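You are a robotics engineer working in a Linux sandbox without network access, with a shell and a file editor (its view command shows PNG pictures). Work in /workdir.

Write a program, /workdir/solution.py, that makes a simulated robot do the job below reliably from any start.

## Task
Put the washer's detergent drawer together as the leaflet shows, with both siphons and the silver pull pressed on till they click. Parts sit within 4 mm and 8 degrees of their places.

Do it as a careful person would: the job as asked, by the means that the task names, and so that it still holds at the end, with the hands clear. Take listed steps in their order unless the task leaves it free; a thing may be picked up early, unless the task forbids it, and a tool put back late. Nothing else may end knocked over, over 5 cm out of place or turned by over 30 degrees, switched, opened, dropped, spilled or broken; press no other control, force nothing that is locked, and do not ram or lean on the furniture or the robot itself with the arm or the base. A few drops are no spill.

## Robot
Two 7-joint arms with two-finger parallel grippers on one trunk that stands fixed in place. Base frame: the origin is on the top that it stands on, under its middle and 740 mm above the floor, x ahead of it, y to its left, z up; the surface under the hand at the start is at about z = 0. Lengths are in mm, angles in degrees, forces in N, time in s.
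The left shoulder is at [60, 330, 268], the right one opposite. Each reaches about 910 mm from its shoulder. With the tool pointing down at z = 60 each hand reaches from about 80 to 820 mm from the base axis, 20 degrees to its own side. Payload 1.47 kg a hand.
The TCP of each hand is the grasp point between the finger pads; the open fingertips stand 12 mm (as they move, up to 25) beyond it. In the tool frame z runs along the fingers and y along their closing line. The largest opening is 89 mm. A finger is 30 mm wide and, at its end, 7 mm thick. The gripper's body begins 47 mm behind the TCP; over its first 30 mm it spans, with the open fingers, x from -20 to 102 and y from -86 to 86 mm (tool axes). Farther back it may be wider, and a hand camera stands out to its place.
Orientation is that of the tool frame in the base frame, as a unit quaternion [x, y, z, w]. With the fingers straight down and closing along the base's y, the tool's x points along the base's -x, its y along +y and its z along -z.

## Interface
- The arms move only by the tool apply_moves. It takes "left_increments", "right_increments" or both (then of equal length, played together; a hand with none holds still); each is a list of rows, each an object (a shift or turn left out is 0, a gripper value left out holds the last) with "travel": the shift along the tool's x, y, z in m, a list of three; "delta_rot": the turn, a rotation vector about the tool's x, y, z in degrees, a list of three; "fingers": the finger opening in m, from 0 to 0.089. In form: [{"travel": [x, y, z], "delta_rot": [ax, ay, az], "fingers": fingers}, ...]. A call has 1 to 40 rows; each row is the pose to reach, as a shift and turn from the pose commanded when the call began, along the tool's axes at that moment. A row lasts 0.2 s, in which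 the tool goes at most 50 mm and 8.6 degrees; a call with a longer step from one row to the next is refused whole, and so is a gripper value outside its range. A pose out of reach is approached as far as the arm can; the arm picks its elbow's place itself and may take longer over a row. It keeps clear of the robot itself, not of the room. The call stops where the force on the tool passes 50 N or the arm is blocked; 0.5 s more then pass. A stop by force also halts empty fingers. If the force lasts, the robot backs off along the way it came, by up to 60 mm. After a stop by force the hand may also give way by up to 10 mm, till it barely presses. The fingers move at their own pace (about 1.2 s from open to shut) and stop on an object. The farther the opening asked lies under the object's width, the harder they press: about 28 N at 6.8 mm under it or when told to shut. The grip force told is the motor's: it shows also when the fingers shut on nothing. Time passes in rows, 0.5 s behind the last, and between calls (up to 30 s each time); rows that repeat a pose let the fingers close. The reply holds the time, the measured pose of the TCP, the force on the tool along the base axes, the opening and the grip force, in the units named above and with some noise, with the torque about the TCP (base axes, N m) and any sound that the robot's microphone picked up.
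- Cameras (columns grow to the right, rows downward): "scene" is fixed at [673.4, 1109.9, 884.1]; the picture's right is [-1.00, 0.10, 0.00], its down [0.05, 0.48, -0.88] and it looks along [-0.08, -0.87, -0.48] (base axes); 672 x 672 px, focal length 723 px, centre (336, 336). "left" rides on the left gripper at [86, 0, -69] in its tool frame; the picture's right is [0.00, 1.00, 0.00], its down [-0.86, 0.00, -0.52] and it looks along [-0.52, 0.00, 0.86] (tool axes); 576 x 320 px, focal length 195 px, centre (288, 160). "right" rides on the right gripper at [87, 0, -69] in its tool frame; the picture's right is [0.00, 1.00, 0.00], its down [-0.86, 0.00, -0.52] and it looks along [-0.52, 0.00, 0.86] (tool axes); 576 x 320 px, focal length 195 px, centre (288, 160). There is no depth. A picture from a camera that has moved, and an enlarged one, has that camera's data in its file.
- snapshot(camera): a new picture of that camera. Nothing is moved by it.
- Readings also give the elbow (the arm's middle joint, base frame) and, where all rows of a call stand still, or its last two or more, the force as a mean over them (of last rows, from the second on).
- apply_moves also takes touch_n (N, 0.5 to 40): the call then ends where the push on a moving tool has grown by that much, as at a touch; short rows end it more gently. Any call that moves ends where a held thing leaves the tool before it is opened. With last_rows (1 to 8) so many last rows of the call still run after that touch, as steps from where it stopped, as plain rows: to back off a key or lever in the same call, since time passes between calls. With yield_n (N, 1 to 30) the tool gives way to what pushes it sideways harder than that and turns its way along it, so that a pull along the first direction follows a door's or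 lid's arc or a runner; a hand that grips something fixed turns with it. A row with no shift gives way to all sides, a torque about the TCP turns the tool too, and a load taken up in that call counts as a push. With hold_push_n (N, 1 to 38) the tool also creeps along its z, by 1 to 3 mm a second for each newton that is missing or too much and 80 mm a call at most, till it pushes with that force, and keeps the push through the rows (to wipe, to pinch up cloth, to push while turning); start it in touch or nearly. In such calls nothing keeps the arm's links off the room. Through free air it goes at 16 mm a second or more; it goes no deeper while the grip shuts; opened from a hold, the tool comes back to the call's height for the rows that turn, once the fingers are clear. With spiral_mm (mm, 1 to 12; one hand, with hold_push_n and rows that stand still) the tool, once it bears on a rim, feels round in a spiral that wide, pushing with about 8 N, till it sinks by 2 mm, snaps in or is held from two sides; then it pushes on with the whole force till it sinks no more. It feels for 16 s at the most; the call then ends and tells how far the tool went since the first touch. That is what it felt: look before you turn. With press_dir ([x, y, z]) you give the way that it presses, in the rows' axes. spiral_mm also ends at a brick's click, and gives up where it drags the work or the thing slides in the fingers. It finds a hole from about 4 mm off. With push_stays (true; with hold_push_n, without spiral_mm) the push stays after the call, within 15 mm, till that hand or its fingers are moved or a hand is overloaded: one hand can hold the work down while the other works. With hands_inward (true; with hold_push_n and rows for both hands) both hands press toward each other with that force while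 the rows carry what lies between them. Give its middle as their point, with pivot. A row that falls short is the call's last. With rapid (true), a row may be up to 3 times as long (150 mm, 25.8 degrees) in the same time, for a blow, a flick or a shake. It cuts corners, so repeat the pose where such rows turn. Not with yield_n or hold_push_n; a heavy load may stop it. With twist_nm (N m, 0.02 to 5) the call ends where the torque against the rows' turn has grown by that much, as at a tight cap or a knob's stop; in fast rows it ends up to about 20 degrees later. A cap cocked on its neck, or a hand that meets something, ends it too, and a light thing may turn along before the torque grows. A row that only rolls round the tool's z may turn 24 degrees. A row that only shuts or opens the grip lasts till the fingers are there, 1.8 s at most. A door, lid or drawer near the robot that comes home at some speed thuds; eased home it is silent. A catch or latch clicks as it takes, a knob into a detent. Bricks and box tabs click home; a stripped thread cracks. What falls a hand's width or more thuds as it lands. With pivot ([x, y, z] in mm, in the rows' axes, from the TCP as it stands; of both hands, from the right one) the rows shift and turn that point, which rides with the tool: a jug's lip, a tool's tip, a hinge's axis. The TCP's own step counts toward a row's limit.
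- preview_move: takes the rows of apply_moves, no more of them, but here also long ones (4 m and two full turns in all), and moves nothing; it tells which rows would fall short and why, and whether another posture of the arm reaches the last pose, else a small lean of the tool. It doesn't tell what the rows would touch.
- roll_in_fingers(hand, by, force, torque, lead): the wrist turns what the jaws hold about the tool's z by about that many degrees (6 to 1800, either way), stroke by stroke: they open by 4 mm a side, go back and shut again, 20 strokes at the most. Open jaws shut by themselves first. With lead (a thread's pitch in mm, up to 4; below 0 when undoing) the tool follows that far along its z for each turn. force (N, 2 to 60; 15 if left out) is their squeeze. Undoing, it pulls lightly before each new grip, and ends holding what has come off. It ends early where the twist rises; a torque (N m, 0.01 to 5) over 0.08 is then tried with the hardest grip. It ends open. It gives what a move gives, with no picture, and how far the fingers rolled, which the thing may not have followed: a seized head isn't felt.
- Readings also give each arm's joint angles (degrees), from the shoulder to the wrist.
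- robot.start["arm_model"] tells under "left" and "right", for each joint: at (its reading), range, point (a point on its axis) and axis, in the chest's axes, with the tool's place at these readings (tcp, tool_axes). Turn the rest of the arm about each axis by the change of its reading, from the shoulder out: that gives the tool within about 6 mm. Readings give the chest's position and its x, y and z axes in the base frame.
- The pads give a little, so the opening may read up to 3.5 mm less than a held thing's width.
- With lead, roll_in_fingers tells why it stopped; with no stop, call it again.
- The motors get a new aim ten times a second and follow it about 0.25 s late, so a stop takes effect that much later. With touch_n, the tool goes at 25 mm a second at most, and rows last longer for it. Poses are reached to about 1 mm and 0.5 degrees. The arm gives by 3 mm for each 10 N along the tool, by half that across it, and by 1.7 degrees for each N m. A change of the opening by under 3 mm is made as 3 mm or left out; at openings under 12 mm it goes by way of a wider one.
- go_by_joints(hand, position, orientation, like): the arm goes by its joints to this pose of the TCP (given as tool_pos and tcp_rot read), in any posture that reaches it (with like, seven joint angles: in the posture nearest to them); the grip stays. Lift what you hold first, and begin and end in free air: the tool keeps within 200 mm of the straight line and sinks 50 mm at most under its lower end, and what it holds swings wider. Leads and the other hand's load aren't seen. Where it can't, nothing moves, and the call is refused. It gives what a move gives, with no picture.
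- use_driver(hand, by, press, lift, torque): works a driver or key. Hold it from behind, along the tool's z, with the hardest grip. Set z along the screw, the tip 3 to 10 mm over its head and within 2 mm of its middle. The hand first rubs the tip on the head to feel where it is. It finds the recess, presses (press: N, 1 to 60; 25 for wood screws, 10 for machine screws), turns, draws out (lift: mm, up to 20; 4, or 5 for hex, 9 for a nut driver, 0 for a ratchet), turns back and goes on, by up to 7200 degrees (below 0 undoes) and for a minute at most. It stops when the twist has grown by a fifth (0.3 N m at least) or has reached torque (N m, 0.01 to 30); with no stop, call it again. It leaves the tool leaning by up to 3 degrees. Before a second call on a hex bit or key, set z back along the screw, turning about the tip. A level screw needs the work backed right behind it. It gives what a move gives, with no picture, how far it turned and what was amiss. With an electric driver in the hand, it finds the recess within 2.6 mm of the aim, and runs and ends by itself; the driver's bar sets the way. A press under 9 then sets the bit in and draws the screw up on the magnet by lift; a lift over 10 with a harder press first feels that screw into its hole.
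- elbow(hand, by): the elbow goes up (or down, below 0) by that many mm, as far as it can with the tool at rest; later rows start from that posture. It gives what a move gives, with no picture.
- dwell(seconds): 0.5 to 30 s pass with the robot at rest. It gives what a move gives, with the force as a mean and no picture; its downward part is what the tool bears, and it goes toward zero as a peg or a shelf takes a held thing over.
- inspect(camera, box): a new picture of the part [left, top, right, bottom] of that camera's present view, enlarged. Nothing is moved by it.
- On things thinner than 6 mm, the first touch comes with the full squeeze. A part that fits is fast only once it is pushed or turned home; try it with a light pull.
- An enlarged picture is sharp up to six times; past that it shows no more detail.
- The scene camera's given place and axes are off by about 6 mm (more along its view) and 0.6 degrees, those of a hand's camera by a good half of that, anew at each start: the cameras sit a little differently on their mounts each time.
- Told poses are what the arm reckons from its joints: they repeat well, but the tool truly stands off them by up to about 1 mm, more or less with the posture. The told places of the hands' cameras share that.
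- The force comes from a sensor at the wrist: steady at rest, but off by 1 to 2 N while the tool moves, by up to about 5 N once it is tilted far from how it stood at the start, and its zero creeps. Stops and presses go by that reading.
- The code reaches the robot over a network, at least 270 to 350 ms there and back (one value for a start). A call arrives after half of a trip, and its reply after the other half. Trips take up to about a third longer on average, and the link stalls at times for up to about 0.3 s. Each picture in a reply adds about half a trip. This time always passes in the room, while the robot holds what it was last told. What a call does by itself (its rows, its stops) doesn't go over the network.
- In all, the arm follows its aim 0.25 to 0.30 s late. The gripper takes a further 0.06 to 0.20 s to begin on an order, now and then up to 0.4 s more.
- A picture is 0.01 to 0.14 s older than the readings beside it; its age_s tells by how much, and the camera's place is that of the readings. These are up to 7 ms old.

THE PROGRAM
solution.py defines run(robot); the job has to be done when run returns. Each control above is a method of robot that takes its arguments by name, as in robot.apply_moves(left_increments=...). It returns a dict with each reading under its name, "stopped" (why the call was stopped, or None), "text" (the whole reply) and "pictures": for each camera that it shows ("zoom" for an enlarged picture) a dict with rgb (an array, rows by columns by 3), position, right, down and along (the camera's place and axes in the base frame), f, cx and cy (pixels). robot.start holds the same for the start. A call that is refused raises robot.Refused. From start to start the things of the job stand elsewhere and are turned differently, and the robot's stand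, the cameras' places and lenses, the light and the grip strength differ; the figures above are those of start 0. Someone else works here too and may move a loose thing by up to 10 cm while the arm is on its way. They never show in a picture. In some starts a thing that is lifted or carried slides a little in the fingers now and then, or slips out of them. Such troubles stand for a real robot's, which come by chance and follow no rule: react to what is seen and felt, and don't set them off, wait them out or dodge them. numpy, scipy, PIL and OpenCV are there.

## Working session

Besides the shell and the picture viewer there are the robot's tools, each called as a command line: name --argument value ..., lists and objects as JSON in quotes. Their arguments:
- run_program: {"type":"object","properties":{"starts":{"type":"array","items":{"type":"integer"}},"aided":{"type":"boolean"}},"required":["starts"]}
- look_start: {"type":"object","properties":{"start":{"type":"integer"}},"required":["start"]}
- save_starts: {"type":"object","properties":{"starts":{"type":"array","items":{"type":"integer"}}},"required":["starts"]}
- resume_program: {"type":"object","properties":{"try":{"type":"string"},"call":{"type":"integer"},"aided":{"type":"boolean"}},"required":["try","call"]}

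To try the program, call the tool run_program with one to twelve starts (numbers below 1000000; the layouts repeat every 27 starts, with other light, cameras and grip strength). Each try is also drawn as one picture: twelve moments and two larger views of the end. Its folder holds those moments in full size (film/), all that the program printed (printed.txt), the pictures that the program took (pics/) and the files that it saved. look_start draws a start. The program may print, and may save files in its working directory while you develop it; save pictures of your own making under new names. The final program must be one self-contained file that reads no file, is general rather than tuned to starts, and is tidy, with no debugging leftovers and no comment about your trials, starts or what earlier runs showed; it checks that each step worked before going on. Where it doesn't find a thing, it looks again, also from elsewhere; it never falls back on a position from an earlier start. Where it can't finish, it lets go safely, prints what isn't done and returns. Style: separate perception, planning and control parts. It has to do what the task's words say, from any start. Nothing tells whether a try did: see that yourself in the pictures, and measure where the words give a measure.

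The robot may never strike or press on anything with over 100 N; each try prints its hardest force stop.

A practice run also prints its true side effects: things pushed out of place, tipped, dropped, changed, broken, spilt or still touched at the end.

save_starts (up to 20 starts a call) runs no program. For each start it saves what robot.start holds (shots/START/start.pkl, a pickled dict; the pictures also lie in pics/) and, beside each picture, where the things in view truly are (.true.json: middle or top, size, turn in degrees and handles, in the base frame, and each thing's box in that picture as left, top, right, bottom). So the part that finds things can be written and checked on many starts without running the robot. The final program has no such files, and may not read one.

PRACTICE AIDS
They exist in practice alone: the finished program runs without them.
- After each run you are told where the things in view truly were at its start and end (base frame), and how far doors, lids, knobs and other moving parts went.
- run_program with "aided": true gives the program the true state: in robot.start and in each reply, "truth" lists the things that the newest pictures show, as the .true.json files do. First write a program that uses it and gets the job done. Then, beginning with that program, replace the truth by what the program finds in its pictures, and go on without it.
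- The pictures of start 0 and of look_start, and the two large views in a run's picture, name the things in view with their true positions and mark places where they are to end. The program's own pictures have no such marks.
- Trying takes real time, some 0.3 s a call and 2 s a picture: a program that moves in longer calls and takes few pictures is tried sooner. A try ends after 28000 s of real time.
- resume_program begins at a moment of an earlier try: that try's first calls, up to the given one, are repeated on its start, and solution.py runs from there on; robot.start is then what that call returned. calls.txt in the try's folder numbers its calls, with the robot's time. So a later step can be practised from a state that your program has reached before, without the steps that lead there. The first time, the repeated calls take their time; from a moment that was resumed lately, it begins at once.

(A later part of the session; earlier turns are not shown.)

```bash
cd /workdir && cat src/vision.py
```

```text
# ======================================================================================================================
# Perception
# ======================================================================================================================
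FAINT_EDGE = 0.04
# How far a guessed pose may be off, in shifts and turns: of a camera's mount, of a part, of a thing flat on the table.
MOUNT_PLAY = (5, 5, 5, 0.5, 0.5, 0.5)
LOOSE = (8, 8, 8, 12, 12, 12)
FLAT = (8, 8, 0.01, 0.01, 0.01, 5)
# Hue, its spread, and the saturations at which a colour begins and is full.
HUES = {"pink": (20, 20, 0.08, 0.2), "purple": (68, 18, 0.1, 0.25), "blue": (138, 22, 0.15, 0.3),
        "teal": (190, 16, 0.15, 0.3), "green": (232, 16, 0.15, 0.35), "yellow": (277, 9, 0.25, 0.5),
        "orange": (298, 12, 0.45, 0.75), "wood": (300, 20, 0.08, 0.18)}
COLOURLESS = {"white", "silver", "dark"}


def _ramp(value, zero, one):
    return np.clip((value - zero) / (one - zero), 0, 1)


class View:
    """A picture from a hand's camera, whose told place is corrected by that hand's `mount`."""

    def __init__(self, picture, hand):
        self.hand, self.tool, self.other_arm = hand, hand.tool, []
        self.gripper = Thing("gripper", gripper_shape(round(hand.width)), "dark", pose=hand.tool)
        self.loads = [replace(hand.part)] if hand.part else []
        if other := hand.other:
            self.loads.append(Thing("other hand", hand_shape(round(other.width)), "dark", pose=other.tool))
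            self.other_arm = [Box(*np.add.outer(ball, (-55, 55))) for ball in other.arm.forward(other.joints)[1][:9]]
        self.f, self.centre = picture["f"], np.array([picture["cx"], picture["cy"]]) - 0.5
        axes = np.array([picture["right"], picture["down"], picture["along"]]).T
        self.told = pose(picture["position"], Rotation.from_matrix(axes).as_matrix())
        self.rgb, self.size = picture["rgb"], np.array(picture["rgb"].shape[1::-1])
        self._masked_with = self._clear = None

    @property
    def camera(self):
        return self.told @ self.hand.mount

    def project(self, points):
        q = apply(inverse(self.camera), points)
        return self.centre + self.f * q[..., :2] / np.maximum(q[..., 2:], 8)

    def depth(self, points):
        return apply(inverse(self.camera), points)[..., 2]

    def grain(self, point):
        """The size of a pixel at this point."""
        return max(self.depth(point), 40) / self.f

    def _corners(self, points):
        return np.clip(self.project(points), -9000, 9000).round().astype(np.int32)

    def silhouette(self, solids, at, margin):
        mask = np.zeros(self.size[::-1], np.uint8)
        for solid in solids:
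            points = apply(at, solid.skin(400.0))
            if self.depth(points).min() < 8:
                points = apply(at, solid.skin(15.0))
                points = points[self.depth(points) > 8]
            if not len(points):
                continue
            hull = cv2.convexHull(self._corners(points))
            cv2.fillConvexPoly(mask, hull, 1)
            cv2.polylines(mask, [hull], True, 1, 1 + 2 * int(margin))
        return mask > 0

    def drawing(self, thing):
        """Where the thing's edges run in the picture."""
        mask = np.zeros(self.size[::-1], np.uint8)
        points, tangents, *_ = thing.shape.visible_edges(apply(inverse(thing.pose), self.camera[:3, 3]))
        ends = points[:, None] + 0.6 * thing.shape.step * np.stack([tangents, -tangents], 1)
        return cv2.polylines(mask, self._corners(apply(thing.pose, ends)), False, 1, 1 + int(self.f / 150)) > 0

    @property
    def clear(self):
        """Where neither the gripper nor the other arm covers the picture."""
        if self._masked_with is not self.hand.mount:
            covered = self.silhouette(self.gripper.shape.solids, self.tool, 2 + self.f / 100)
            covered |= self.silhouette(self.other_arm, np.eye(4), 0)
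            self._masked_with, self._clear = self.hand.mount, ~covered
        return self._clear

    def tones(self):
        return np.log(cv2.GaussianBlur(self.rgb.astype(np.float32), (0, 0), 0.8) + 20)

    def chroma(self):
        """Red and blue against green."""
        return self.tones[..., ::2] - self.tones[..., 1:2]

    def likeness(self, colour):
        """How well each pixel has a colour, from 0 to 1."""
        red, blue = cv2.split(self.chroma() - self.hand.white)
        saturation, hue = cv2.cartToPolar(red, blue, angleInDegrees=True)
        if colour in HUES:
            middle, spread, faint, full = HUES[colour]
            off = np.abs((hue - middle + 180) % 360 - 180)
            return _ramp(off, 1.5 * spread, spread) * _ramp(saturation, faint, full)
        light = self.tones[..., 1] - np.percentile(self.tones[::4, ::4, 1], 60)
        if colour == "dark":
            return _ramp(light, 0.35, -0.1) * _ramp(saturation, 0.45, 0.2)
        return _ramp(saturation, 0.28, 0.14) * _ramp(light, -0.6, 0.3)

    def grain_lines(self):
        """Each pixel's edge as a vector of twice its angle, so that clutter cancels out in a blur."""
        gx, gy = (cv2.Sobel(self.tones, cv2.CV_32F, *order, scale=1 / 8) for order in ((1, 0), (0, 1)))
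        xx, yy, xy = (cv2.transform(a * b, np.ones((1, 3))) for a, b in ((gx, gx), (gy, gy), (gx, gy)))
        return np.dstack([xx - yy, 2 * xy]) / (xx + yy + (2 * FAINT_EDGE) ** 2)[..., None]

    def shows(self, points):
        """Which points lie in the picture and clear of the gripper; at the fingers they may be in front of it."""
        pixels, local = self.project(points), apply(inverse(self.tool), points)
        x, y = np.clip(pixels.round(), 0, self.size - 1).astype(int).T
        clear = self.clear[y, x]
        doubtful = ~clear & (np.abs(local) < (70, 100, 75)).all(axis=1)
        if doubtful.any():
            eye = apply(inverse(self.tool), self.camera[:3, 3])
            clear[doubtful] = ~self.gripper.shape.pierced(eye, local[doubtful] + 1.5 * (X + Z))
            clear[doubtful] &= ~self.gripper.shape.pierced(eye, local[doubtful] - 1.5 * (X + Z))
        return clear & ((pixels > 2) & (pixels < self.size - 3)).all(axis=1)


def _sample(image, pixels):
    return cv2.remap(image, pixels.astype(np.float32), None, cv2.INTER_LINEAR, borderMode=cv2.BORDER_REPLICATE)


@dataclass
class Match:
    """Points on a thing's edges, their normals in the picture, and how far off and how plain its edges are there."""
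    view: View
    points: np.ndarray
    normals: np.ndarray
    offsets: np.ndarray
    strengths: np.ndarray
    outline: np.ndarray


def match_edges(view, shape, at, reach, others):
    """Looks for the picture's edges within about `reach` mm of those that the shape would show at this pose."""
    eye = view.camera[:3, 3]
    points, tangents, outward, outline, index = shape.visible_edges(apply(inverse(at), eye))
    keep = view.shows(apply(at, points))
    for other in (*others, *view.loads):
        if keep.any() and other.shape is not shape:
            local = inverse(other.pose)
            keep[keep] = ~other.shape.pierced(apply(local, eye), apply(local @ at, points[keep]))
    if not keep.any():
        return None
    points, tangents, outward = apply(at, points[keep]), tangents[keep] @ at[:3, :3].T, outward[keep] @ at[:3, :3].T
    pixels = view.project(points)
    along = unit(view.project(points + 0.1 * tangents) - pixels)
    normals = along[:, ::-1] * (1, -1)
    normals *= np.sign(((view.project(points + 0.1 * outward) - pixels) * normals).sum(1))[:, None]
    sigma = max(reach / view.grain(points.mean(axis=0)), 1.0)
    steps = np.arange(-int(2.5 * sigma + 3), int(2.5 * sigma + 3) + 1)
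    lines = pixels[:, None] + steps[:, None] * normals[:, None]
    profiles = sum(_sample(view.tones, lines + k * along[:, None]) for k in (-2.5, 0, 2.5)) / 3
    change, steps = (profiles[:, 2:] - profiles[:, :-2]) / 2, steps[1:-1]
    slope = np.linalg.norm(change, axis=2)
    if shape.pale:
        faces = shape.edges[index[keep], 6:12].reshape(-1, 2, 3) @ at[:3, :3].T
        brighter = ((view.project(points - 0.1 * faces.sum(axis=1) * (1, 1, 0)) - pixels) * normals).sum(1)
        slope *= change.sum(axis=2) * (brighter * (faces[..., 2].max(axis=1) > 0.95))[:, None] >= 0
    peaks = np.zeros_like(slope)
    peaks[:, 1:-1] = slope[:, 1:-1] * ((slope[:, 1:-1] >= slope[:, 2:]) & (slope[:, 1:-1] > slope[:, :-2]))
    plain = peaks ** 2 / (peaks ** 2 + FAINT_EDGE ** 2)
    merit = np.sqrt(plain * peaks / (peaks + 0.2)) * np.exp(-0.5 * (steps / sigma) ** 2)
    best = np.clip(merit.argmax(axis=1), 1, len(steps) - 2)
    rows = np.arange(len(best))
    a, b, c = (slope[rows, best + k] for k in (-1, 0, 1))
    offsets = steps[best] + np.clip(0.5 * (a - c) / np.minimum(a - 2 * b + c, -1e-6), -1, 1)
    return Match(view, points, normals, offsets, plain[rows, best], outline[keep])


def _jacobians(match, pivot):
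    """How the edge points move along their normals (in pixels) with a twist of the thing, and of the camera."""
    camera = match.view.camera
    q = apply(inverse(camera), match.points)
    n = match.normals
    g = np.c_[n, -(n * q[:, :2]).sum(1) / q[:, 2]] * match.view.f / q[:, 2:]
    world = g @ camera[:3, :3].T
    return np.c_[world, np.radians(cross(match.points - pivot, world))], -np.c_[g, np.radians(cross(q, g))]


def _solve(jacobian, offsets, weights, noise, stiffness, pull):
    """The step that best explains the offsets, with little heed to those far off, against a Gaussian prior."""
    step = np.zeros(len(pull))
    for _ in range(5):
        heed = weights / (1 + ((offsets - jacobian @ step) / noise) ** 2) ** 2 / noise ** 2
        step = np.linalg.solve(jacobian.T @ (jacobian * heed[:, None]) + stiffness,
                               jacobian.T @ (heed * offsets) + stiffness @ pull)
    return step


def fit(shape, guess, views, play, reaches, others=(), axes=np.eye(3), hands=(), trust=np.inf):
    """Moves a shape from a guessed pose onto the pictures' edges, and corrects the mounts of `hands` along with it.

    `play` tells how far the guess may be off, in shifts and turns along `axes`. A picture counts as no more than
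    `trust` separate measurements.
    """
    at, centre = guess, pose(shape.middle)
    frame = np.kron(np.eye(2), axes)
    stiffness = np.diag(np.r_[np.zeros(6), np.tile(1 / np.array(MOUNT_PLAY) ** 2, len(hands))])
    stiffness[:6, :6] = frame @ np.diag(1 / np.array(play, float) ** 2) @ frame.T
    for reach in reaches:
        matches = [m for m in (match_edges(view, shape, at, reach, others) for view in views) if m]
        if not matches:
            break
        pivot, rows, noise = apply(at, shape.middle), [], []
        for m in matches:
            by_thing, by_camera = _jacobians(m, pivot)
            rows.append(np.hstack([by_thing] + [by_camera * (hand is m.view.hand) for hand in hands]))
            noise.append(np.full(len(by_thing), np.hypot(0.8 * reach / m.view.grain(pivot), 0.7)))
        pull = np.concatenate([twist_between(at @ centre, guess @ centre)]
                              + [twist_between(np.eye(4), inverse(hand.mount)) for hand in hands])
        weights = np.concatenate([m.strengths * min(0.3, trust / (m.strengths.sum() + 1)) for m in matches])
        step = _solve(np.vstack(rows), np.concatenate([m.offsets for m in matches]), weights, np.concatenate(noise),
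                      stiffness, pull)
        at = nudged(at @ centre, step[:6]) @ inverse(centre)
        for hand, twist in zip(hands, step[6:].reshape(-1, 6)):
            hand.mount = hand.mount @ nudged(np.eye(4), twist)
    return at


def support(shape, at, views, others=(), reach=0.5):
    """The share of the shape's edges in view that the pictures bear out, and how many samples were in view."""
    hits, weights = 0.0, 0.0
    for view in views:
        m = match_edges(view, shape, at, reach, others)
        if m:
            sigma = np.hypot(reach / view.grain(m.points.mean(axis=0)), 0.6)
            weight = np.where(m.outline, 1.0, 0.5)
            hits += (weight * m.strengths * np.exp(-0.5 * (m.offsets / sigma) ** 2)).sum()
            weights += weight.sum()
    return hits / (weights + 5), weights


def _blur(layers, sigma):
    """Blurred maps of edge vectors with the colour's gradient, and of colour with openness; and their shrinkage."""
    shrink = 2 ** int(np.clip(np.log2(sigma / 1.5), 0, 4))
    small = cv2.resize(layers, None, fx=1 / shrink, fy=1 / shrink, interpolation=cv2.INTER_AREA)
    small = cv2.GaussianBlur(small, (0, 0), sigma / shrink)
    lines = small[..., :2] * max(1.0, 0.7 * sigma)
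    lines /= np.maximum(np.hypot(lines[..., :1], lines[..., 1:]), 1)
    colour = small[..., 2] / np.maximum(small[..., 3], 0.05)
    slope = [-2.5 * sigma / shrink * g * small[..., 3] for g in np.gradient(colour)[::-1]]
    return np.dstack([lines] + slope).astype(np.float32), small[..., 2:].copy(), shrink


class Probe:
    """Scores many poses of a thing at once, by blurred maps of the pictures' edges and of the thing's colour."""

    def __init__(self, thing, views, others):
        self.thing, self.views, self.maps = thing, views, [{} for _ in views]
        shape = thing.shape
        seen = np.zeros(len(shape.edges))
        for rest, (a, b) in itertools.product(thing.rests, ((0, 0.1), (1, 0.3), (-1, -0.3), (0.3, -1), (-0.3, 1))):
            seen[shape.visible_edges(shape.middle + 900 * rest.T @ (0.7 * a, 0.7 * b, 1))[4]] += 1
        rng = np.random.default_rng(0)
        often = np.argsort(rng.random(len(seen)) ** (1 / (seen + 1e-6)))[-int(70 + shape.radius):]
        e, self.coarse = np.vstack([shape.edges[often], *shape.stripes]), len(often)
        tangents, n1, n2, self.sides = e[:, 3:6], e[:, 6:9], e[:, 9:12], e[:, 13].astype(np.float32)
        points = e[:, :3] + 0.7 * e[:, 12:13] * (n1 + n2) * (self.sides == 0)[:, None]
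        bulge = ((shape.skin @ unit(n1 + n2).T).max(axis=0) - (points * unit(n1 + n2)).sum(1))
        self.on_hull = ((bulge < 4) | (self.sides != 0)).astype(np.float32)
        self.limbs = (e[:, 12] * self.sides).astype(np.float32)
        self.points = np.c_[points, np.ones(len(e))].T.astype(np.float32)
        self.lines = np.c_[cross(points, tangents), tangents].T.astype(np.float32)
        self.faces = [np.c_[n, -(n * points).sum(1)].T.astype(np.float32) for n in (n1, n2, cross(n1 + n2, tangents))]
        body = shape.skin[rng.choice(len(shape.skin), 24)]
        self.body = np.c_[shape.middle + 0.9 * (body - shape.middle), np.ones(24)].T.astype(np.float32)
        self.layers = [self._layers(view, others) for view in views]

    def _layers(self, view, others):
        """Maps of the edges and the colour that no known thing accounts for, and of where the thing could show."""
        free, edges, colour = view.clear.copy(), view.grain_lines(), view.likeness(self.thing.colour)
        for other in (t for t in (*others, *view.loads) if t.shape is not self.thing.shape):
            colours, may_hold_it = {other.colour, self.thing.colour}, other.name == "shell" and self.thing.carried
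            if other.name == "leaflet" or other in view.loads or colours == {"wood"}:
                free &= ~view.silhouette(other.shape.solids, other.pose, 1)
            elif len(colours) == 1 or (colours <= COLOURLESS and not may_hold_it):
                colour *= ~view.silhouette(other.shape.solids, other.pose, 1)
            if other.colour != "wood" or self.thing.carried:
                edges *= ~view.drawing(other)[..., None]
        return np.dstack([edges, colour, np.ones(free.shape, np.float32)]) * free[..., None]

    def _blurred(self, k, sigma):
        """A view's maps at about this blur; the last two are kept."""
        sigma, kept = 1.3 ** round(np.log(max(sigma, 1.0)) / np.log(1.3)), self.maps[k]
        kept[sigma] = kept.pop(sigma, None) or _blur(self.layers[k], sigma)
        if len(kept) > 2:
            del kept[next(iter(kept))]
        return kept[sigma]

    def _pixels(self, view, q, shrink):
        scale = view.f / shrink / np.maximum(q[:, 2], 30)
        cx, cy = ((view.centre + 0.5) / shrink - 0.5).tolist()
        return q[:, 0] * scale + cx, q[:, 1] * scale + cy, scale

    def _view_sums(self, k, poses, blur):
        view = self.views[k]
        local = (inverse(view.camera) @ poses)[:, :3].astype(np.float32)
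        rot, shift = local[..., :3], local[..., 3]
        grain = max(np.median(shift[:, 2]), 60) / view.f
        lines, colours, shrink = self._blurred(k, blur / grain)
        x, y, scale = self._pixels(view, (local.reshape(-1, 4) @ self.points).reshape(len(poses), 3, -1), shrink)
        skew = cross(shift[:, None], rot.transpose(0, 2, 1)).transpose(0, 2, 1)
        nx, ny = (np.c_[rot[:, i], skew[:, i]] @ self.lines for i in (0, 1))
        norm = 1 / (np.hypot(nx, ny) + 1e-3)
        nx, ny = nx * norm, ny * norm
        eye = np.c_[-np.einsum("nij,ni->nj", rot, shift), np.ones(len(poses), np.float32)]
        f1, f2, outward = (eye @ face for face in self.faces)
        limb = self.sides != 0
        x, y = x + nx * self.limbs * scale, y + ny * self.limbs * scale
        found = cv2.remap(lines, x, y, cv2.INTER_LINEAR)
        free = cv2.remap(colours, x, y, cv2.INTER_LINEAR)[..., 1]
        shown, rim = limb | (f1 > 0) | (f2 > 0), (limb | (f1 * f2 < 0)) * self.on_hull
        agree = (found[..., 0] * (nx * nx - ny * ny) + found[..., 1] * 2 * nx * ny) * shown
        contrast = (found[..., 2] * nx + found[..., 3] * ny) * np.where(limb, self.sides, np.sign(outward)) * rim
        x, y, _ = self._pixels(view, (local.reshape(-1, 4) @ self.body).reshape(len(poses), 3, -1), shrink)
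        fill = cv2.remap(colours, x, y, cv2.INTER_LINEAR)
        resolved = slice(self.coarse if grain > 1.1 else None)
        return np.array([[a[:, resolved].mean(axis=1) for a in sums] for sums in (
            (agree, contrast, fill[..., 0]), (free * shown + 0.07, free * rim + 0.03, fill[..., 1] + 0.1))])

    def scores(self, poses, blur):
        sums = np.zeros((2, 3, len(poses)))
        middles = poses[:, :3, :3] @ self.thing.shape.middle + poses[:, :3, 3]
        for k, view in enumerate(self.views):
            beyond = (np.abs(view.project(middles) - view.size / 2) - view.size / 2).max(axis=1)
            shown = np.flatnonzero(beyond < 0.5 * self.thing.shape.radius * view.f / 300)
            for rows in np.array_split(shown, len(shown) // 800 + 1) if len(shown) else ():
                sums[..., rows] += self._view_sums(k, poses[rows], blur)
        heed = (0.8, 0.1, 0.1) if self.thing.colour in ("silver", "dark") else (0.45, 0.3, 0.25)
        doubt = np.array([[0.3], [0.12], [0.5]]) * max(1, len(self.views) / 5)
        sunk = np.maximum(-3 - (poses[:, 2].astype(np.float32) @ self.points).min(axis=1), 0)
        return heed @ (sums[0] / (sums[1] + doubt)) - sunk / 80

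    def tint(self, at):
        """How much of the thing's colour shows where the upper half of it would be."""
        points = apply(at, self.body[:3].T)
        points = points[points[:, 2] >= np.median(points[:, 2])]
        sums = sum(_sample(layers, view.project(points)[None])[0, view.shows(points), 2:].sum(axis=0)
                   for view, layers in zip(self.views, self.layers))
        return sums[0] / (sums[1] + 1)

    def interest(self, points):
        """How much of the thing's colour, with edges to it, shows around each point."""
        total, seen = np.zeros(len(points)), np.full(len(points), 0.5)
        for view, layers in zip(self.views, self.layers):
            near = cv2.dilate(layers[..., 2].copy(), np.ones((3, 3), np.uint8))
            marks = np.dstack([np.hypot(layers[..., 0], layers[..., 1]) * near, layers[..., 3]])
            pixels = view.project(points)
            inside = view.shows(points)
            if inside.any():
                size = 3 + int(1.6 * self.thing.shape.radius / view.grain(points[inside].mean(axis=0)))
                x, y = pixels[inside].astype(int).T
                marks = cv2.blur(marks, (size, size))[y, x]
                total[inside] += marks[:, 0]
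                seen[inside] += marks[:, 1]
        return total / seen

    def climb(self, poses, blur, freedoms):
        """One step uphill for each pose, in those of its shifts and turns that are free."""
        middle, rows = self.thing.shape.middle, np.arange(len(poses))
        stride = 0.6 * blur * np.repeat([1, np.degrees(1.4 / self.thing.shape.radius)], 3)

        def moved(steps):
            twists = steps * stride
            out = np.repeat(poses[:, None], steps.shape[1], axis=1)
            spins = Rotation.from_rotvec(twists[..., 3:].reshape(-1, 3), degrees=True).as_matrix()
            out[..., :3, :3] = spins.reshape(len(poses), -1, 3, 3) @ out[..., :3, :3]
            out[..., :3, 3] += twists[..., :3] + (poses[:, None, :3, :3] - out[..., :3, :3]) @ middle
            return out, self.scores(out.reshape(-1, 4, 4), blur).reshape(len(poses), -1)

        axes = np.eye(6)[list(freedoms)]
        near, near_scores = moved(np.tile(np.vstack([axes, -axes]), (len(poses), 1, 1)))
        uphill = unit((near_scores[:, :len(axes)] - near_scores[:, len(axes):]) @ axes)
        far, far_scores = moved(uphill[:, None] * np.array([0, 0.5, 1.2, 2.2])[:, None])
        scores = np.c_[near_scores, far_scores]
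        best = scores.argmax(axis=1)
        return np.concatenate([near, far], axis=1)[rows, best], scores[rows, best]


def _distinct(thing, poses, scores, apart, count):
    """The best poses that differ from each other in place or turn."""
    order = np.argsort(-scores)[:4000]
    poses, kept = poses[order], []
    middles = poses[:, :3, :3] @ thing.shape.middle + poses[:, :3, 3]
    while len(poses) and len(kept) < count:
        kept.append(poses[0])
        axis, roll = poses[:, :3, 2] @ poses[0, :3, 2], poses[:, :3, 0] @ poses[0, :3, 0]
        roll = roll if thing.twins == 1 else np.abs(roll) if thing.twins == 2 else axis
        other = (np.linalg.norm(middles - middles[0], axis=1) > apart) | (np.minimum(axis, roll) < 0.92)
        poses, middles = poses[other], middles[other]
    return np.array(kept)


def _laid(thing, at, floors):
    """The pose eased into the nearest way of lying, on each of the floors."""
    rot = thing.eased(at)
    level = pose(apply(at, thing.shape.middle) - rot @ thing.shape.middle, rot)
    lowest = apply(level, thing.shape.skin)[:, 2].min()
    return [shifted(level, (floor - lowest) * Z) for floor in floors if abs(floor - lowest) < 7]


def _off_support(points, known):
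    """How deep the points reach into the table or a board, or how far they float, beyond a small error."""
    floor = np.zeros(len(points))
    for board in (t for t in known if t.colour == "wood"):
        floor[(np.abs(apply(inverse(board.pose), points)[:, :2]) < board.shape.high[:2] - 4).all(axis=1)] = BOARD_TOP
    height = (points[:, 2] - floor).min()
    if height < 4:
        return max(-height - 2.5, 0)
    return max(min([height] + [t.shape.distance(apply(inverse(t.pose), points)).min() for t in known]) - 4, 0)


def _peaks(probe, starts, blur, freedoms, count):
    """The poses that the probe rates best after climbing from the most promising starts."""
    poses = _distinct(probe.thing, starts, probe.scores(starts, blur), 2.2 * blur, 24 + 2 * count)
    for shrink, spare in ((1, 4), (0.7, 2.2), (0.5, 1), (0.35, 0.4), (0.22, 0)):
        for _ in range(3):
            poses, scores = probe.climb(poses, shrink * blur, freedoms)
        scores += 0.7 * probe.scores(poses, blur)
        poses = _distinct(probe.thing, poses, scores, blur, int(count + max(count, 8) * spare))
    return list(poses)


def _candidates(probe, cells, ways, blur, freedoms, count):
    """The poses that the probe rates best, starting from each way of lying on each cell."""
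    thing, shape, starts = probe.thing, probe.thing.shape, []
    for way in ways:
        sweep = 360 / thing.twins if abs(way[2, 2]) > 0.99 else 360
        lift = ((shape.middle - shape.skin) @ way[2]).max()
        for yaw in np.arange(0, sweep, np.degrees(1.4 * blur / shape.radius)):
            poses = np.tile(pose(rot=turn(Z, yaw) @ way), (len(cells), 1, 1))
            poses[:, :3, 3] = cells + lift * Z - poses[0, :3, :3] @ shape.middle
            starts.append(poses)
    return _peaks(probe, np.concatenate(starts), blur, freedoms, count)


def search(thing, views, centres, radius, known, floors=(5,), hints=()):
    """The pose of a thing within `radius` of one of the `centres` that the pictures bear out best, and its support."""
    shape, loose, carried, probe = thing.shape, isinstance(thing, Part), thing.carried, Probe(thing, views, known)
    blur = float(np.clip(shape.radius / 7, 4, 14))
    centres = np.atleast_2d(centres)[:, :2]
    spans = [np.arange(along.min() - radius, along.max() + radius + 1, 1.4 * blur) for along in centres.T]
    cells = np.stack(np.meshgrid(*spans, floors), -1).reshape(-1, 3)
    cells = cells[np.linalg.norm(cells[:, None, :2] - centres, axis=2).min(axis=1) <= radius]
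    ghosts = np.reshape(thing.ghosts[-4:] if radius > 150 else (), (-1, 3))

    def haunted(points):
        return (np.linalg.norm((points[..., None, :] - ghosts)[..., :2], axis=-1) < 35).any(axis=-1)

    cells = cells[~haunted(cells)]
    cells[:, 0] = np.maximum(cells[:, 0], 100)  # in front of the robot
    interest = probe.interest(cells + shape.middle[2] * Z)
    order = np.argsort(-interest)
    ends = [min(most, (interest >= share * interest.max()).sum()) for share, most in ((0.4, 2500), (0.2, 5000))]
    cells, faint = cells[order[:ends[0]]], cells[order[ends[0]:ends[1]]]
    poses = _candidates(probe, cells, thing.rests, blur, range(6) if loose else (0, 1, 5), 10 if loose else 5)
    if thing.colour == "silver" and len(faint):  # a mirror may show dark
        poses += _candidates(probe, faint, thing.rests, blur, range(6), 10)
    if carried and radius < 50:  # it may have fallen: each way of lying, and of leaning on something, gets its chance
        for rest in thing.rests:
            poses += _candidates(probe, cells, [rest], blur, (0, 1, 2, 5), 3)
            poses += _candidates(probe, cells, [turn(axis, 30) @ rest for axis in (X, -X, Y, -Y)], blur, range(6), 2)

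    def tried(guess, reaches):
        at = fit(shape, guess, views, LOOSE if loose else FLAT, reaches, known)
        share, count = support(shape, at, views, known)
        rank = (share + probe.scores(at[None], 1.5)[0]) * (count + 1) ** 0.1
        if not loose:
            return rank, at, share
        # Most parts stand upright, few lean on something, and one that is in its seat shows less of itself.
        resting = angle(at[2, :3], thing.eased(at)[2]) < 5
        likely = 0.12 * (at[2, 2] > 0.98) + 0.08 * resting + 0.35 * (carried and thing.engaged(at))
        doubt = _off_support(apply(at, shape.skin), known) / 20 + (thing.colour in HUES) * max(0.4 - probe.tint(at), 0)
        return rank + likely - doubt - haunted(apply(at, shape.middle)), at, share - doubt

    if not loose:
        hints = [pose(at[:3, 3] * (1, 1, 0), turn(Z, yaw_of(at))) for at in hints]
    if carried:
        hints = [*hints, *(thing.base.pose @ pose(thing.seat + k * thing.lead_in / 4 * Z) for k in range(3))]
    results = sorted((tried(guess, (2, 1.4, 1, 0.7, 0.5)) for guess in [*poses, *hints]), key=lambda r: -r[0])
    if loose:
        best = results[0][1]
        beside = [shifted(best, side * axis * shape.radius / 13) for side in SIDES for axis in best[:3, :3].T]
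        results += [tried(guess, (2, 1.4, 1, 0.7, 0.5)) for guess in (*beside, best @ pose(rot=turn(Z, 180)))]
        laid = [guess for _, at, _ in results[:3] for guess in _laid(thing, at, (0, BOARD_TOP))]
        results += [tried(guess, (1, 0.7, 0.5, 0.4)) for guess in laid]
    DEBUG[:] = sorted(results, key=lambda r: -r[0])  # dev
    return max(results, key=lambda r: r[0])[1:]
DEBUG = []  # dev
```

```bash
cd /workdir && cat src/hand.py src/parts.py
```

```text
# ======================================================================================================================
# Control
# ======================================================================================================================
STILL, UPWARD = np.zeros(6), np.eye(6)[2]  # twists of the tool


class Setback(Exception):
    """A step didn't work out."""


class Hand:
    """One arm with its gripper and camera."""

    def __init__(self, robot, name):
        self.robot, self.name = robot, name
        self.arm = Arm(robot.start["arm_model"][name], np.array(robot.start["chest position"]))
        self.mount, self.white = np.eye(4), np.float32([0.02, -0.07])
        self.other = self.part = self.grip = None
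        self.snaps = 0
        self._note(robot.start)
        self.home = self.joints
        self.lens = View(robot.start["pictures"][name], self)

    def _note(self, reply):
        self.tool = pose(reply[f"{self.name}_tool_pos"], Rotation.from_quat(reply[f"{self.name}_tcp_rot"]).as_matrix())
        self.joints = np.array(reply[f"{self.name}_joint angles"])
        self.width = reply[f"{self.name}_width"]
        self.force = np.array(reply[f"{self.name}_wrist_force"])
        self.snaps += any(sound in str(reply.get("heard")) for sound in ("snap", "click"))
        if self.part:
            self.part.pose = self.tool @ inverse(self.grip.hold)
        return reply

    def bear(self, part, grip):
        """Notes what the fingers hold, and how."""
        self.part, self.grip = part, grip
        part.held, part.pose = True, self.tool @ inverse(grip.hold)

    def forget_load(self):
        if self.part:
            self.part.held, self.part, self.grip = False, None, None

    def pinches(self, width):
        """Whether the shut fingers stand as far apart as something of this width keeps them."""
        return max(width - 4.5, 1.2) < self.width < width + 1.5

    def skin(self, opening=None):
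        """Points on the hand and its load, in the tool frame; of empty fingers also at another opening."""
        if self.part:
            return loaded_skin(self.part, self.grip)
        return np.vstack([hand_skin(round(width)) for width in {self.width, opening or self.width}])

    def picture(self, target=None, radius=None):
        """A picture of all that the camera sees, or one enlarged to a radius around a target."""
        lens = self.lens
        if target is not None:
            target = apply(lens.tool @ inverse(self.tool), target)
            half = np.clip(radius / lens.grain(target) / lens.size[1], 1 / 12, 1 / 2) * lens.size
            middle = np.clip(lens.project(target), half, lens.size - half)
        if target is None or half[1] > 0.45 * lens.size[1]:
            reply = self.robot.snapshot(camera=self.name)
        else:
            box = np.r_[middle - half, middle + half].round().astype(int).tolist()
            reply = self.robot.inspect(camera=self.name, box=box)
        return View(next(iter(reply["pictures"].values())), self)

    def run(self, twists, opening=None, **options):
        """Plays rows, each a shift and turn from the present pose, along the base's axes."""
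        rows = []
        for twist in twists:
            travel, spin = np.reshape(twist, (2, 3)) @ self.tool[:3, :3]
            rows.append({"travel": (travel / 1000).tolist(), "delta_rot": spin.tolist()})
            if opening is not None:
                rows[-1]["fingers"] = float(np.clip(opening, 0, FULL_OPENING)) / 1000
        return self._note(self.robot.apply_moves(**{f"{self.name}_increments": rows}, **options))

    def slide(self, goal, step=20.0, **options):
        """Goes to a pose in a straight line, by rows of about this length; tells why it was stopped, if it was."""
        twist = twist_between(self.tool, goal)
        count = int(np.clip(np.ceil(max(np.linalg.norm(twist[:3]) / step, np.linalg.norm(twist[3:]) / 5)), 1, 40))
        return self.run([twist * (k + 1) / count for k in range(count)], **options)["stopped"]

    def rise(self, by, step=15.0, **options):
        return self.slide(shifted(self.tool, by * Z), step, **options)

    def settle(self, goal, spots, tolerance):
        """Comes down on a pose till the spots that ride with the tool are right; tiny moves alone would stick."""
        for _ in range(6):
            miss = apply(goal, spots) - apply(self.tool, spots)
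            if np.abs(miss * (1, 1, 0.3)).max() < tolerance:
                break
            twist = twist_between(self.tool, goal)
            if np.linalg.norm(twist[:3]) > 25 or np.linalg.norm(twist[3:]) > 6:
                reason = self.slide(shifted(goal, 8 * Z), 5, touch_n=6)
            else:
                reason = self.run([twist + height * UPWARD for height in (8, 8, 5, 2, 0)], touch_n=10)["stopped"]
            if reason:
                raise Setback(f"the approach was {reason}")
        log("settled", _, np.abs(miss).max(axis=0))  # dev

    def set_fingers(self, opening):
        self.run([STILL] * 2, opening)

    def swing(self, posture, splits=3):
        """Goes to a posture by the joints; a leg of the way that is refused is made in halves."""
        for stop in self.arm.stops(self.joints, posture):
            tool = self.arm.forward(stop)[0]
            try:
                reply = self.robot.go_by_joints(hand=self.name, position=tool[:3, 3].tolist(), like=stop.tolist(),
                                                orientation=Rotation.from_matrix(tool[:3, :3]).as_quat().tolist())
            except self.robot.Refused as refusal:
                log("refused", refusal, self.joints, stop)  # dev
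                if not splits:
                    raise Setback("the arm finds no way there") from refusal
                self.swing((self.joints + stop) / 2, splits - 1)
                self.swing(stop, splits - 1)
                continue
            if self._note(reply)["stopped"]:
                raise Setback(f"the swing was {reply['stopped']}")
            if np.abs(self.joints - stop).max() > 15: log("off posture", self.joints, stop)  # dev


class Arms:
    """Moves the hands through free air, one at a time."""

    def __init__(self, robot, scene):
        self.scene = scene
        self.hands = left, right = Hand(robot, "left"), Hand(robot, "right")
        left.other, right.other = right, left

    def loaded(self):
        return next((hand for hand in self.hands if hand.part), None)

    def nearest(self, point):
        return min(self.hands, key=lambda hand: np.linalg.norm(hand.arm.shoulder - point))

    def reach(self, hand, parked=True):
        """Where a hand can go once the other is parked, or with the other where it is now."""
        return Reach(hand, Terrain(self.scene.known()), hand.other.home if parked else hand.other.joints)

    def reaches(self, first, part):
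        """Where either hand can go for a part."""
        terrain = Terrain(self.scene.known(part))
        return [Reach(hand, terrain, hand.other.home) for hand in (first, first.other)]

    def clear_the_way(self):
        """Lifts both hands over everything and takes them to their sides, from where they overlook the table."""
        for hand in self.hands:
            hand.rise(max(0, 350 - hand.tool[2, 3]), 40, opening=NARROW)
        for hand in self.hands:
            self.choose_home(hand)
        for hand in self.hands:
            hand.swing(hand.home)

    def choose_home(self, hand):
        """Finds where to park a hand: as far out as its shoulder is free to turn."""
        reach, side, options = self.reach(hand), np.sign(hand.arm.shoulder[1]), []
        for y in range(480, 200, -40):
            tool = pose((320, side * y, 360), tool_down(-side * 115))
            posture, cost = reach.posture(tool)
            if posture is not None:
                options.append((cost - y / 120 + 20 * (not reach.route(tool, posture, hand.skin())), posture))
        hand.home = min(options, key=lambda option: option[0], default=(0, hand.home))[1]

    def park(self, hand):
        if np.abs(hand.joints - hand.home).max() > 15:
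            reach = self.reach(hand, parked=False)
            if not reach.route(hand.arm.forward(hand.home)[0], hand.home, hand.skin()):
                self.choose_home(hand)
            self._travel(reach, hand.arm.forward(hand.home)[0], hand.home, hand.skin())

    def go_over(self, reach, tool, posture, opening=None):
        """Takes a hand over the things to a pose, or to above it; empty fingers take on the opening there."""
        hand = reach.hand
        self.park(hand.other)
        self._travel(reach, tool, posture, hand.skin(opening))
        if opening is not None and not hand.part and abs(opening - hand.width) > 2:
            hand.set_fingers(opening)
        if hand.tool[2, 3] > tool[2, 3] + 110:
            hand.slide(shifted(tool, 90 * Z))

    def go(self, reach, tool, posture, opening=None):
        self.go_over(reach, tool, posture, opening)
        if reach.hand.tool[2, 3] > tool[2, 3] + 3 and reach.hand.slide(tool, 5, touch_n=6):
            raise Setback("something is in the way")

    def go_beside(self, hand, berth):
        """Takes an empty hand to a berth in the air beside the other, which stays where it is."""
        self._travel(self.reach(hand, parked=False), berth.tool, berth.posture, hand.skin(berth.opening))
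        if reason := hand.slide(berth.tool, 5, opening=berth.opening, touch_n=8):
            raise Setback(f"the approach was {reason}")

    @staticmethod
    def _travel(reach, tool, posture, skin):
        hand = reach.hand
        for _ in range(4):
            route = reach.route(tool, posture, skin)
            if route and route[0][2, 3] < hand.tool[2, 3] + 3:
                for stop in route[1]:
                    hand.swing(stop)
                return
            if reason := hand.slide(shifted(route[0], Z) if route else shifted(hand.tool, 40 * Z), 20):
                raise Setback(f"the lift was {reason}")
        raise Setback("the arm finds no way there")


# ======================================================================================================================
# The things of the job
# ======================================================================================================================
SIDES = (-1, 1)
BOARD_TOP = 8
TABLE_MIDDLE = np.array([450, 0, 0])


def _both(low, high):
    return (low, high), (-low, -high)


def _tube(outer, inner, zs, bevel):
    """The four walls of a rectangular tube, given by its outer and inner half sizes."""
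    return ([Box((-outer[0], outer[0]), ys, zs, bevel) for ys in _both(inner[1], outer[1])]
            + [Box(xs, (-inner[1], inner[1]), zs, bevel) for xs in _both(inner[0], outer[0])])


def _shell():
    """Its frame: x across the lanes, y from the front wall to the posts, z up from its underside."""
    solids = _tube((85, 115), (82, 112), (0, 40), 0.3) + [Box((-82, 82), (-112, 112), (0, 4))]
    solids += [Box((x, x + 3), (-112, 112), (3, 40)) for x in (-18, 35)]
    for y, walls in ((70, (-82, -22)), (2, (-82, -22)), (-25, (38, 78))):
        solids += [Box((x, x + 4), (y + s * 2.6, y + s * 5.6), (3, 38), 0.5) for x in walls for s in SIDES]
    solids += [Box((-15, 35), (y - 1.5, y + 1.5), (27, 40), 0.5) for y in (-102.8, -13.2)]
    solids += [Box((x, x + 4), (-101.3, -14.7), (3, 33)) for x in (-15, 31)]
    solids += [Box((-70, -30), (y - 1.5, y + 1.5), (3, 12), 0.5) for y in (-85.3, -30.7)]
    for x, y, r in ((10, 78, 5), (60, 55, 7)):
        solids += [Rod(x, y, r, (8, 35), 1.5), Rod(x, y, r + 3.5, (3, 8))]
    return Shape(solids + [Box((3, 17), (23, 27), (3, 32), 0.8)], pale=True)


def _board(half_width, rails):
    """A wooden board with rails, each given as middle, half length, half thickness and top."""
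    return Shape([Box((-half_width, half_width), (-130, 130), (0, BOARD_TOP))]
                 + [Box((x - a, x + a), (y - b, y + b), (BOARD_TOP, top)) for x, y, a, b, top in rails], 6.0)


def _leaflet():
    sheet = Box((-210, 210), (0, 3), (0, 301), at=pose((0, -98, 4), turn(X, -30)))
    return Shape([sheet, Box((-210, 210), (-95, 96), (0, 2))], 8.0)


def _siphon(radius):
    return Shape([Rod(0, 0, radius, (0, 38), 0.2), Rod(0, 0, radius + 1.8, (38, 48), 1.2)], 2.0)


def _flap(half_width):
    return Shape([Box((-half_width, half_width), (-1.9, 1.9), (0, 53.6), 0.8)], 2.5)


def _sieve():
    frame = [Box(xs, (-1.9, 1.9), (0, 53.6), 0.6) for xs in _both(24, 31)]
    frame += [Box((-25, 25), (-1.9, 1.9), zs, 0.6) for zs in ((0, 4.5), (38, 53.6))]
    slats = [((x, s * 0.6, z), Z, s * Y) for x in range(-20, 21, 8) for z in (7, 16, 25, 34) for s in SIDES]
    return Shape(frame + [Box((-25, 25), (-0.5, 0.5), (4, 39))], 2.5, stripes=slats)


def _catch():
    return Shape(_tube((10.6, 5.75), (7.6, 2.75), (0, 36), 0.3) + [Box((-13, 13), (-8, 8), (36, 48), 1.4)], 2.0)


def _cup():
    return Shape(_tube((30.5, 25), (27.5, 22), (4, 48), (1, 1, 4.3)) + [Box((-30.5, 30.5), (-25, 25), (0, 9), 4.3)])


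def _cover():
    return Shape([Box((-24.3, 24.3), (-42.5, 42.5), (0, 4)), Box((-3, 3), (-16, 16), (4, 22), 1.0)], 2.5)


def _panel():
    """Its back face lies in y = 0, with the hooks behind it."""
    solids = [Box((-95, 95), (-14, 0), (0, 58), 1.0)]
    solids += [Box(xs, (-14, 0), (55, 70), 1.0) for xs in _both(50.2, 95)]
    for xs in _both(61, 81):
        solids += [Box(xs, (0, 7.7), (40, 45), 0.5), Box(xs, (4.2, 7.7), (20, 41), 0.5)]
    return Shape(solids, pale=True)


def _pull():
    """A channel that opens downward, with its lip toward -y."""
    legs = [Box((-49, 49), ys, (0, 12)) for ys in _both(7.8, 10.8)]
    return Shape(legs + [Box((-49, 49), (-10.8, 10.8), (10, 22), 1.5), Box((-40, 40), (-20.8, -9), (17, 22), 1.5)], 2.5)


@dataclass(eq=False)
class Pinch:
    """Two opposite faces to hold a part by: a spot midway between them, their normal and their distance."""
    spot: tuple
    axis: np.ndarray
    width: float
    cost: float = 0.0
    depths: tuple = (2, 4, 6)  # how far the fingertips may go past the spot


@dataclass(eq=False)
class Thing:
    name: str
    shape: Shape
    colour: str
    rests: tuple = (np.eye(3),)  # the ways that it can lie, the handiest first
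    twins: int = 1  # it looks the same at so many turns about its z
    pose: np.ndarray = None
    tried: list = field(default_factory=list)  # the tool poses at which it was to be taken so far
    ghosts: list = field(default_factory=list)  # where it seemed to be from afar, but wasn't seen from close by

    @property
    def middle(self):
        return apply(self.pose, self.shape.middle)

    @property
    def carried(self):
        return bool(self.tried)

    def eased(self, at):
        """The rotation of a pose, eased into the nearest way that the thing can lie."""
        spins = np.linspace(0, 360, self.twins if self.twins < 3 else 120, endpoint=False)
        ups = [at[:3, :3] @ turn(Z, spin) @ rest[2] for rest in self.rests for spin in spins]
        up = max(ups, key=lambda v: v[2])
        return turn(unit(cross(up, Z)), angle(up, Z)) @ at[:3, :3]


@dataclass(eq=False)
class Part(Thing):
    pinches: list = field(default_factory=list)
    board: Thing = None  # on or near which it is laid out
    base: Thing = None  # what it is fitted to
    seat: tuple = (0, 0, 0)  # in the frame of its base
    lead_in: float = 0.0  # how far over its seat it begins to engage
    guided: float = 12.0  # how far over its seat it can no longer miss it
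    stand_off: tuple = (0, 0, 0)  # where it passes beside its seat on the way down to there
    crown: tuple = None  # where to press it, if not on the middle of its top
    clicks: bool = False
    mark: str = None  # the detail that tells which way round it is, where its outline doesn't
    held: bool = False
    stuck: bool = False
    clicked: bool = False
    fitted: bool = False

    def misfit(self, at=None):
        """How far it is, or would be at a pose, from its seat: aside, above, and in its turn."""
        local = inverse(self.base.pose) @ (self.pose if at is None else at)
        x, y, z = apply(local, self.shape.middle) - self.shape.middle - self.seat
        spins = [0, 180][:self.twins] if self.twins < 3 else [yaw_of(local)]
        return np.hypot(x, y), z, min(gap(local, pose(rot=turn(Z, spin)))[1] for spin in spins)

    def seated(self):
        aside, above, by = self.misfit()
        return aside < 2.9 and abs(above) < 2.8 and by < 5

    def engaged(self, at=None):
        aside, above, by = self.misfit(at)
        return aside < 4 and -4 < above < max(self.lead_in - 2, 6) and by < 10


def drawer():
    """The shell, the things that stand around it, and the parts in the order of the leaflet."""
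    up, lying, over = np.eye(3), turn(X, 90), turn(X, 180)

    def siphon(colour, radius, seat):
        pinches = [Pinch((0, 0, 42), X, 2 * radius + 3.6, 0, (3, 5, 7))]
        pinches += [Pinch((0, 0, z), X, 2 * radius, 2, (3, 5, 7)) for z in (21, 9)] + [Pinch((0, 0, 24), Z, 48, 6)]
        return Part(f"{colour} siphon", _siphon(radius), colour, (up, turn(X, 87), over), 24,
                    pinches=pinches, seat=seat, lead_in=27, guided=20, clicks=True)

    def flap(name, colour, shape, seat):
        half = shape.high[0]
        pinches = [Pinch((0, 0, 46), Y, 3.8), Pinch((0, 0, 26.8), Z, 53.6, 6, (0, 3, 6))]
        pinches += [Pinch((s * (half - 8), 0, z), Y, 3.8, 4) for s in SIDES for z in (46, 8)]
        pinches += [Pinch((0, 0, z), X, 2 * half, cost, (0, 3, 6)) for z, cost in ((45, 5), (27, 6), (9, 7))]
        return Part(name, shape, colour, (up, lying, turn(Y, 90)), 2, pinches=pinches, seat=seat, lead_in=36,
                    mark="ribs")

    catch_pinches = [Pinch((x, 0, 42), Y, 16, abs(x) / 4) for x in (0, -8, 8)]
    catch_pinches += [Pinch((0, y, 42), X, 26, 1 + abs(y) / 2) for y in (0, -4, 4)]
    catch_pinches += [Pinch((0, 0, z), axis, width, 5) for z in (20, 8) for axis, width in ((X, 21.2), (Y, 11.5))]
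    catch_pinches += [Pinch((x, 0, 24), Z, 48, 7) for x in (0, -6, 6)]
    cup_pinches = [Pinch((0, 0, z), axis, width, cost + 4 * (z < 40)) for z in (40, 12)
                   for axis, width, cost in ((Y, 50, 0), (X, 61, 1))]
    cup_pinches += [Pinch((0, s * 23.5, 41), Y, 3, 3) for s in SIDES] + [Pinch((s * 29, 0, 41), X, 3, 4) for s in SIDES]
    panel_pinches = [Pinch((x, -7, 50), Y, 14, abs(x) / 12) for x in (0, -25, 25)]
    panel_pinches += [Pinch((s * 72.6, -7, 64), X, 44.8, 7, (-4, -2, 0, 3)) for s in SIDES]
    panel_pinches += [Pinch((x, -7, 29), Z, 58, 6 + abs(x) / 12) for x in (0, -25, 25)]
    panel_pinches += [Pinch((s * 72, -7, 35), Z, 70, 12) for s in SIDES]
    pull_pinches = [Pinch((0, -5, 19.5), Y, 31.6, 0, (6, 9, 12)), Pinch((0, -17.5, 19.5), X, 80, 12, (1, 2.5, 4))]
    for x in (0, -36, 36):
        pull_pinches += [Pinch((x, y, 11), Z, 22, cost + abs(x) / 100) for y, cost in ((-6, 1), (7, 3))]
        pull_pinches += [Pinch((x, 0, 5), Y, 21.6, 2 + abs(x) / 100)]
    parts = [
        siphon("pink", 10.8, (60, 55, 8)),
        siphon("blue", 8.8, (10, 78, 8)),
        Part("release catch", _catch(), "green", (up, turn(X, 87), turn(Y, 86), over), 2, seat=(10, 25, 4), lead_in=28,
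             pinches=catch_pinches),
        flap("orange flap", "orange", _flap(21), (60, -25, 4)),
        flap("teal flap", "teal", _flap(31), (-50, 2, 4)),
        flap("dark sieve", "dark", _sieve(), (-50, 70, 4)),
        Part("slotted cover", _cover(), "yellow", (up, turn(Y, 25), turn(Y, 138)), 2, seat=(10, -58, 33),
             lead_in=7, guided=3,
             pinches=[Pinch((0, 0, 16), X, 6), Pinch((0, 0, 13), Y, 32, 4), Pinch((0, 0, 2), X, 48.6, 8),
                      *(Pinch((x, 0, 2), Y, 85, 9) for x in (0, -15, 15))]),
        Part("gel cup", _cup(), "purple", (up, lying, turn(Y, 90), over), 2, seat=(-50, -58, 4), lead_in=36,
             pinches=cup_pinches, mark="rim"),
        Part("front panel", _panel(), "white", (up, lying, turn(X, -90)), seat=(0, -114.9, 1), lead_in=20,
             stand_off=(0, -3.5, 0), crown=(0, -7, 58), pinches=panel_pinches, mark="hooks"),
        Part("silver pull", _pull(), "silver", (up, turn(X, -90), turn(X, 55), over), seat=(0, -7, 48), lead_in=22,
             guided=6, pinches=pull_pinches, clicks=True)]
    insert_rails = [(-50, -85 + s * 4.5, 15, 2, 22) for s in SIDES] + [(50, y, 25, 3, 16) for y in (50, 100)]
    panel_rails = [(x, -75 + s * 4.5, 20, 2, 22) for x in (-50, 50) for s in SIDES]
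    panel_rails += [(0, y, 50, 2.5, 22) for y in (85, 105)]
    around = [Thing("leaflet", _leaflet(), "white"), Thing("insert board", _board(100, insert_rails), "wood"),
              Thing("panel board", _board(105, panel_rails), "wood")]
    shell = Thing("shell", _shell(), "white")
    for part in parts:
        part.board = around[2 if part.colour in ("teal", "dark", "white", "silver") else 1]
        part.base = parts[-2] if part is parts[-1] else shell
    return shell, around, parts


CAMERA = pose((86, 0, -69), np.c_[Y, (-0.857, 0, -0.516), (-0.516, 0, 0.857)])
FULL_OPENING = 89.0
NARROW = 14  # the opening at which the fingers hide least


def fingertip(width):
    """How far the fingertips stand beyond the tool point at this opening."""
    return 24.6 - 55 + np.sqrt(55 ** 2 - (width / 2 - 9.5) ** 2)


def finger_solids(width):
    half, tip, solids = width / 2, fingertip(width), []
    for x, y0, y1, z0, z1 in ((15, 0, 7, 0, 39), (7.5, 6, 12, 9, 40), (13, 2, 17, 39, 54), (13, -4, 45, 54, 82)):
        solids += [Box((-x, x), ys, (tip - z1, tip - z0)) for ys in _both(half + y0, half + y1)]
    return solids


def finger_links(width):
    """What else of the gripper shows in its own camera."""
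    half, tip = width / 2, fingertip(width)
    links = [Box((-11, 11), ys, (max(tip - 70, -50), tip - 45)) for ys in _both(half - 4, half + 36)]
    return links + [Box((10, 31), (-55, 55), (-50, -45))]


@functools.cache
def gripper_shape(width):
    return Shape(finger_solids(width)[:6] + finger_links(width))


def hand_solids(width):
    """The gripper, its camera and the wrist, in the tool frame."""
    return finger_solids(width) + [
        Box((-23, 31), (-55, 55), (-150, -45)), Box((-62, -23), (-21, 21), (-129, -76)),
        Box((69, 116), (-19, 19), (-104, -60)), Box((31, 90), (-15, 15), (-128, -84)), Rod(0, 0, 48, (-260, -140))]


@functools.cache
def hand_shape(width):
    return Shape(hand_solids(width))


@functools.cache
def hand_skin(width, tips_only=False):
    solids = hand_solids(width)[:4 if tips_only else None]
    return np.vstack([solid.skin(4.0 if k < 4 else 10.0) for k, solid in enumerate(solids)])
```

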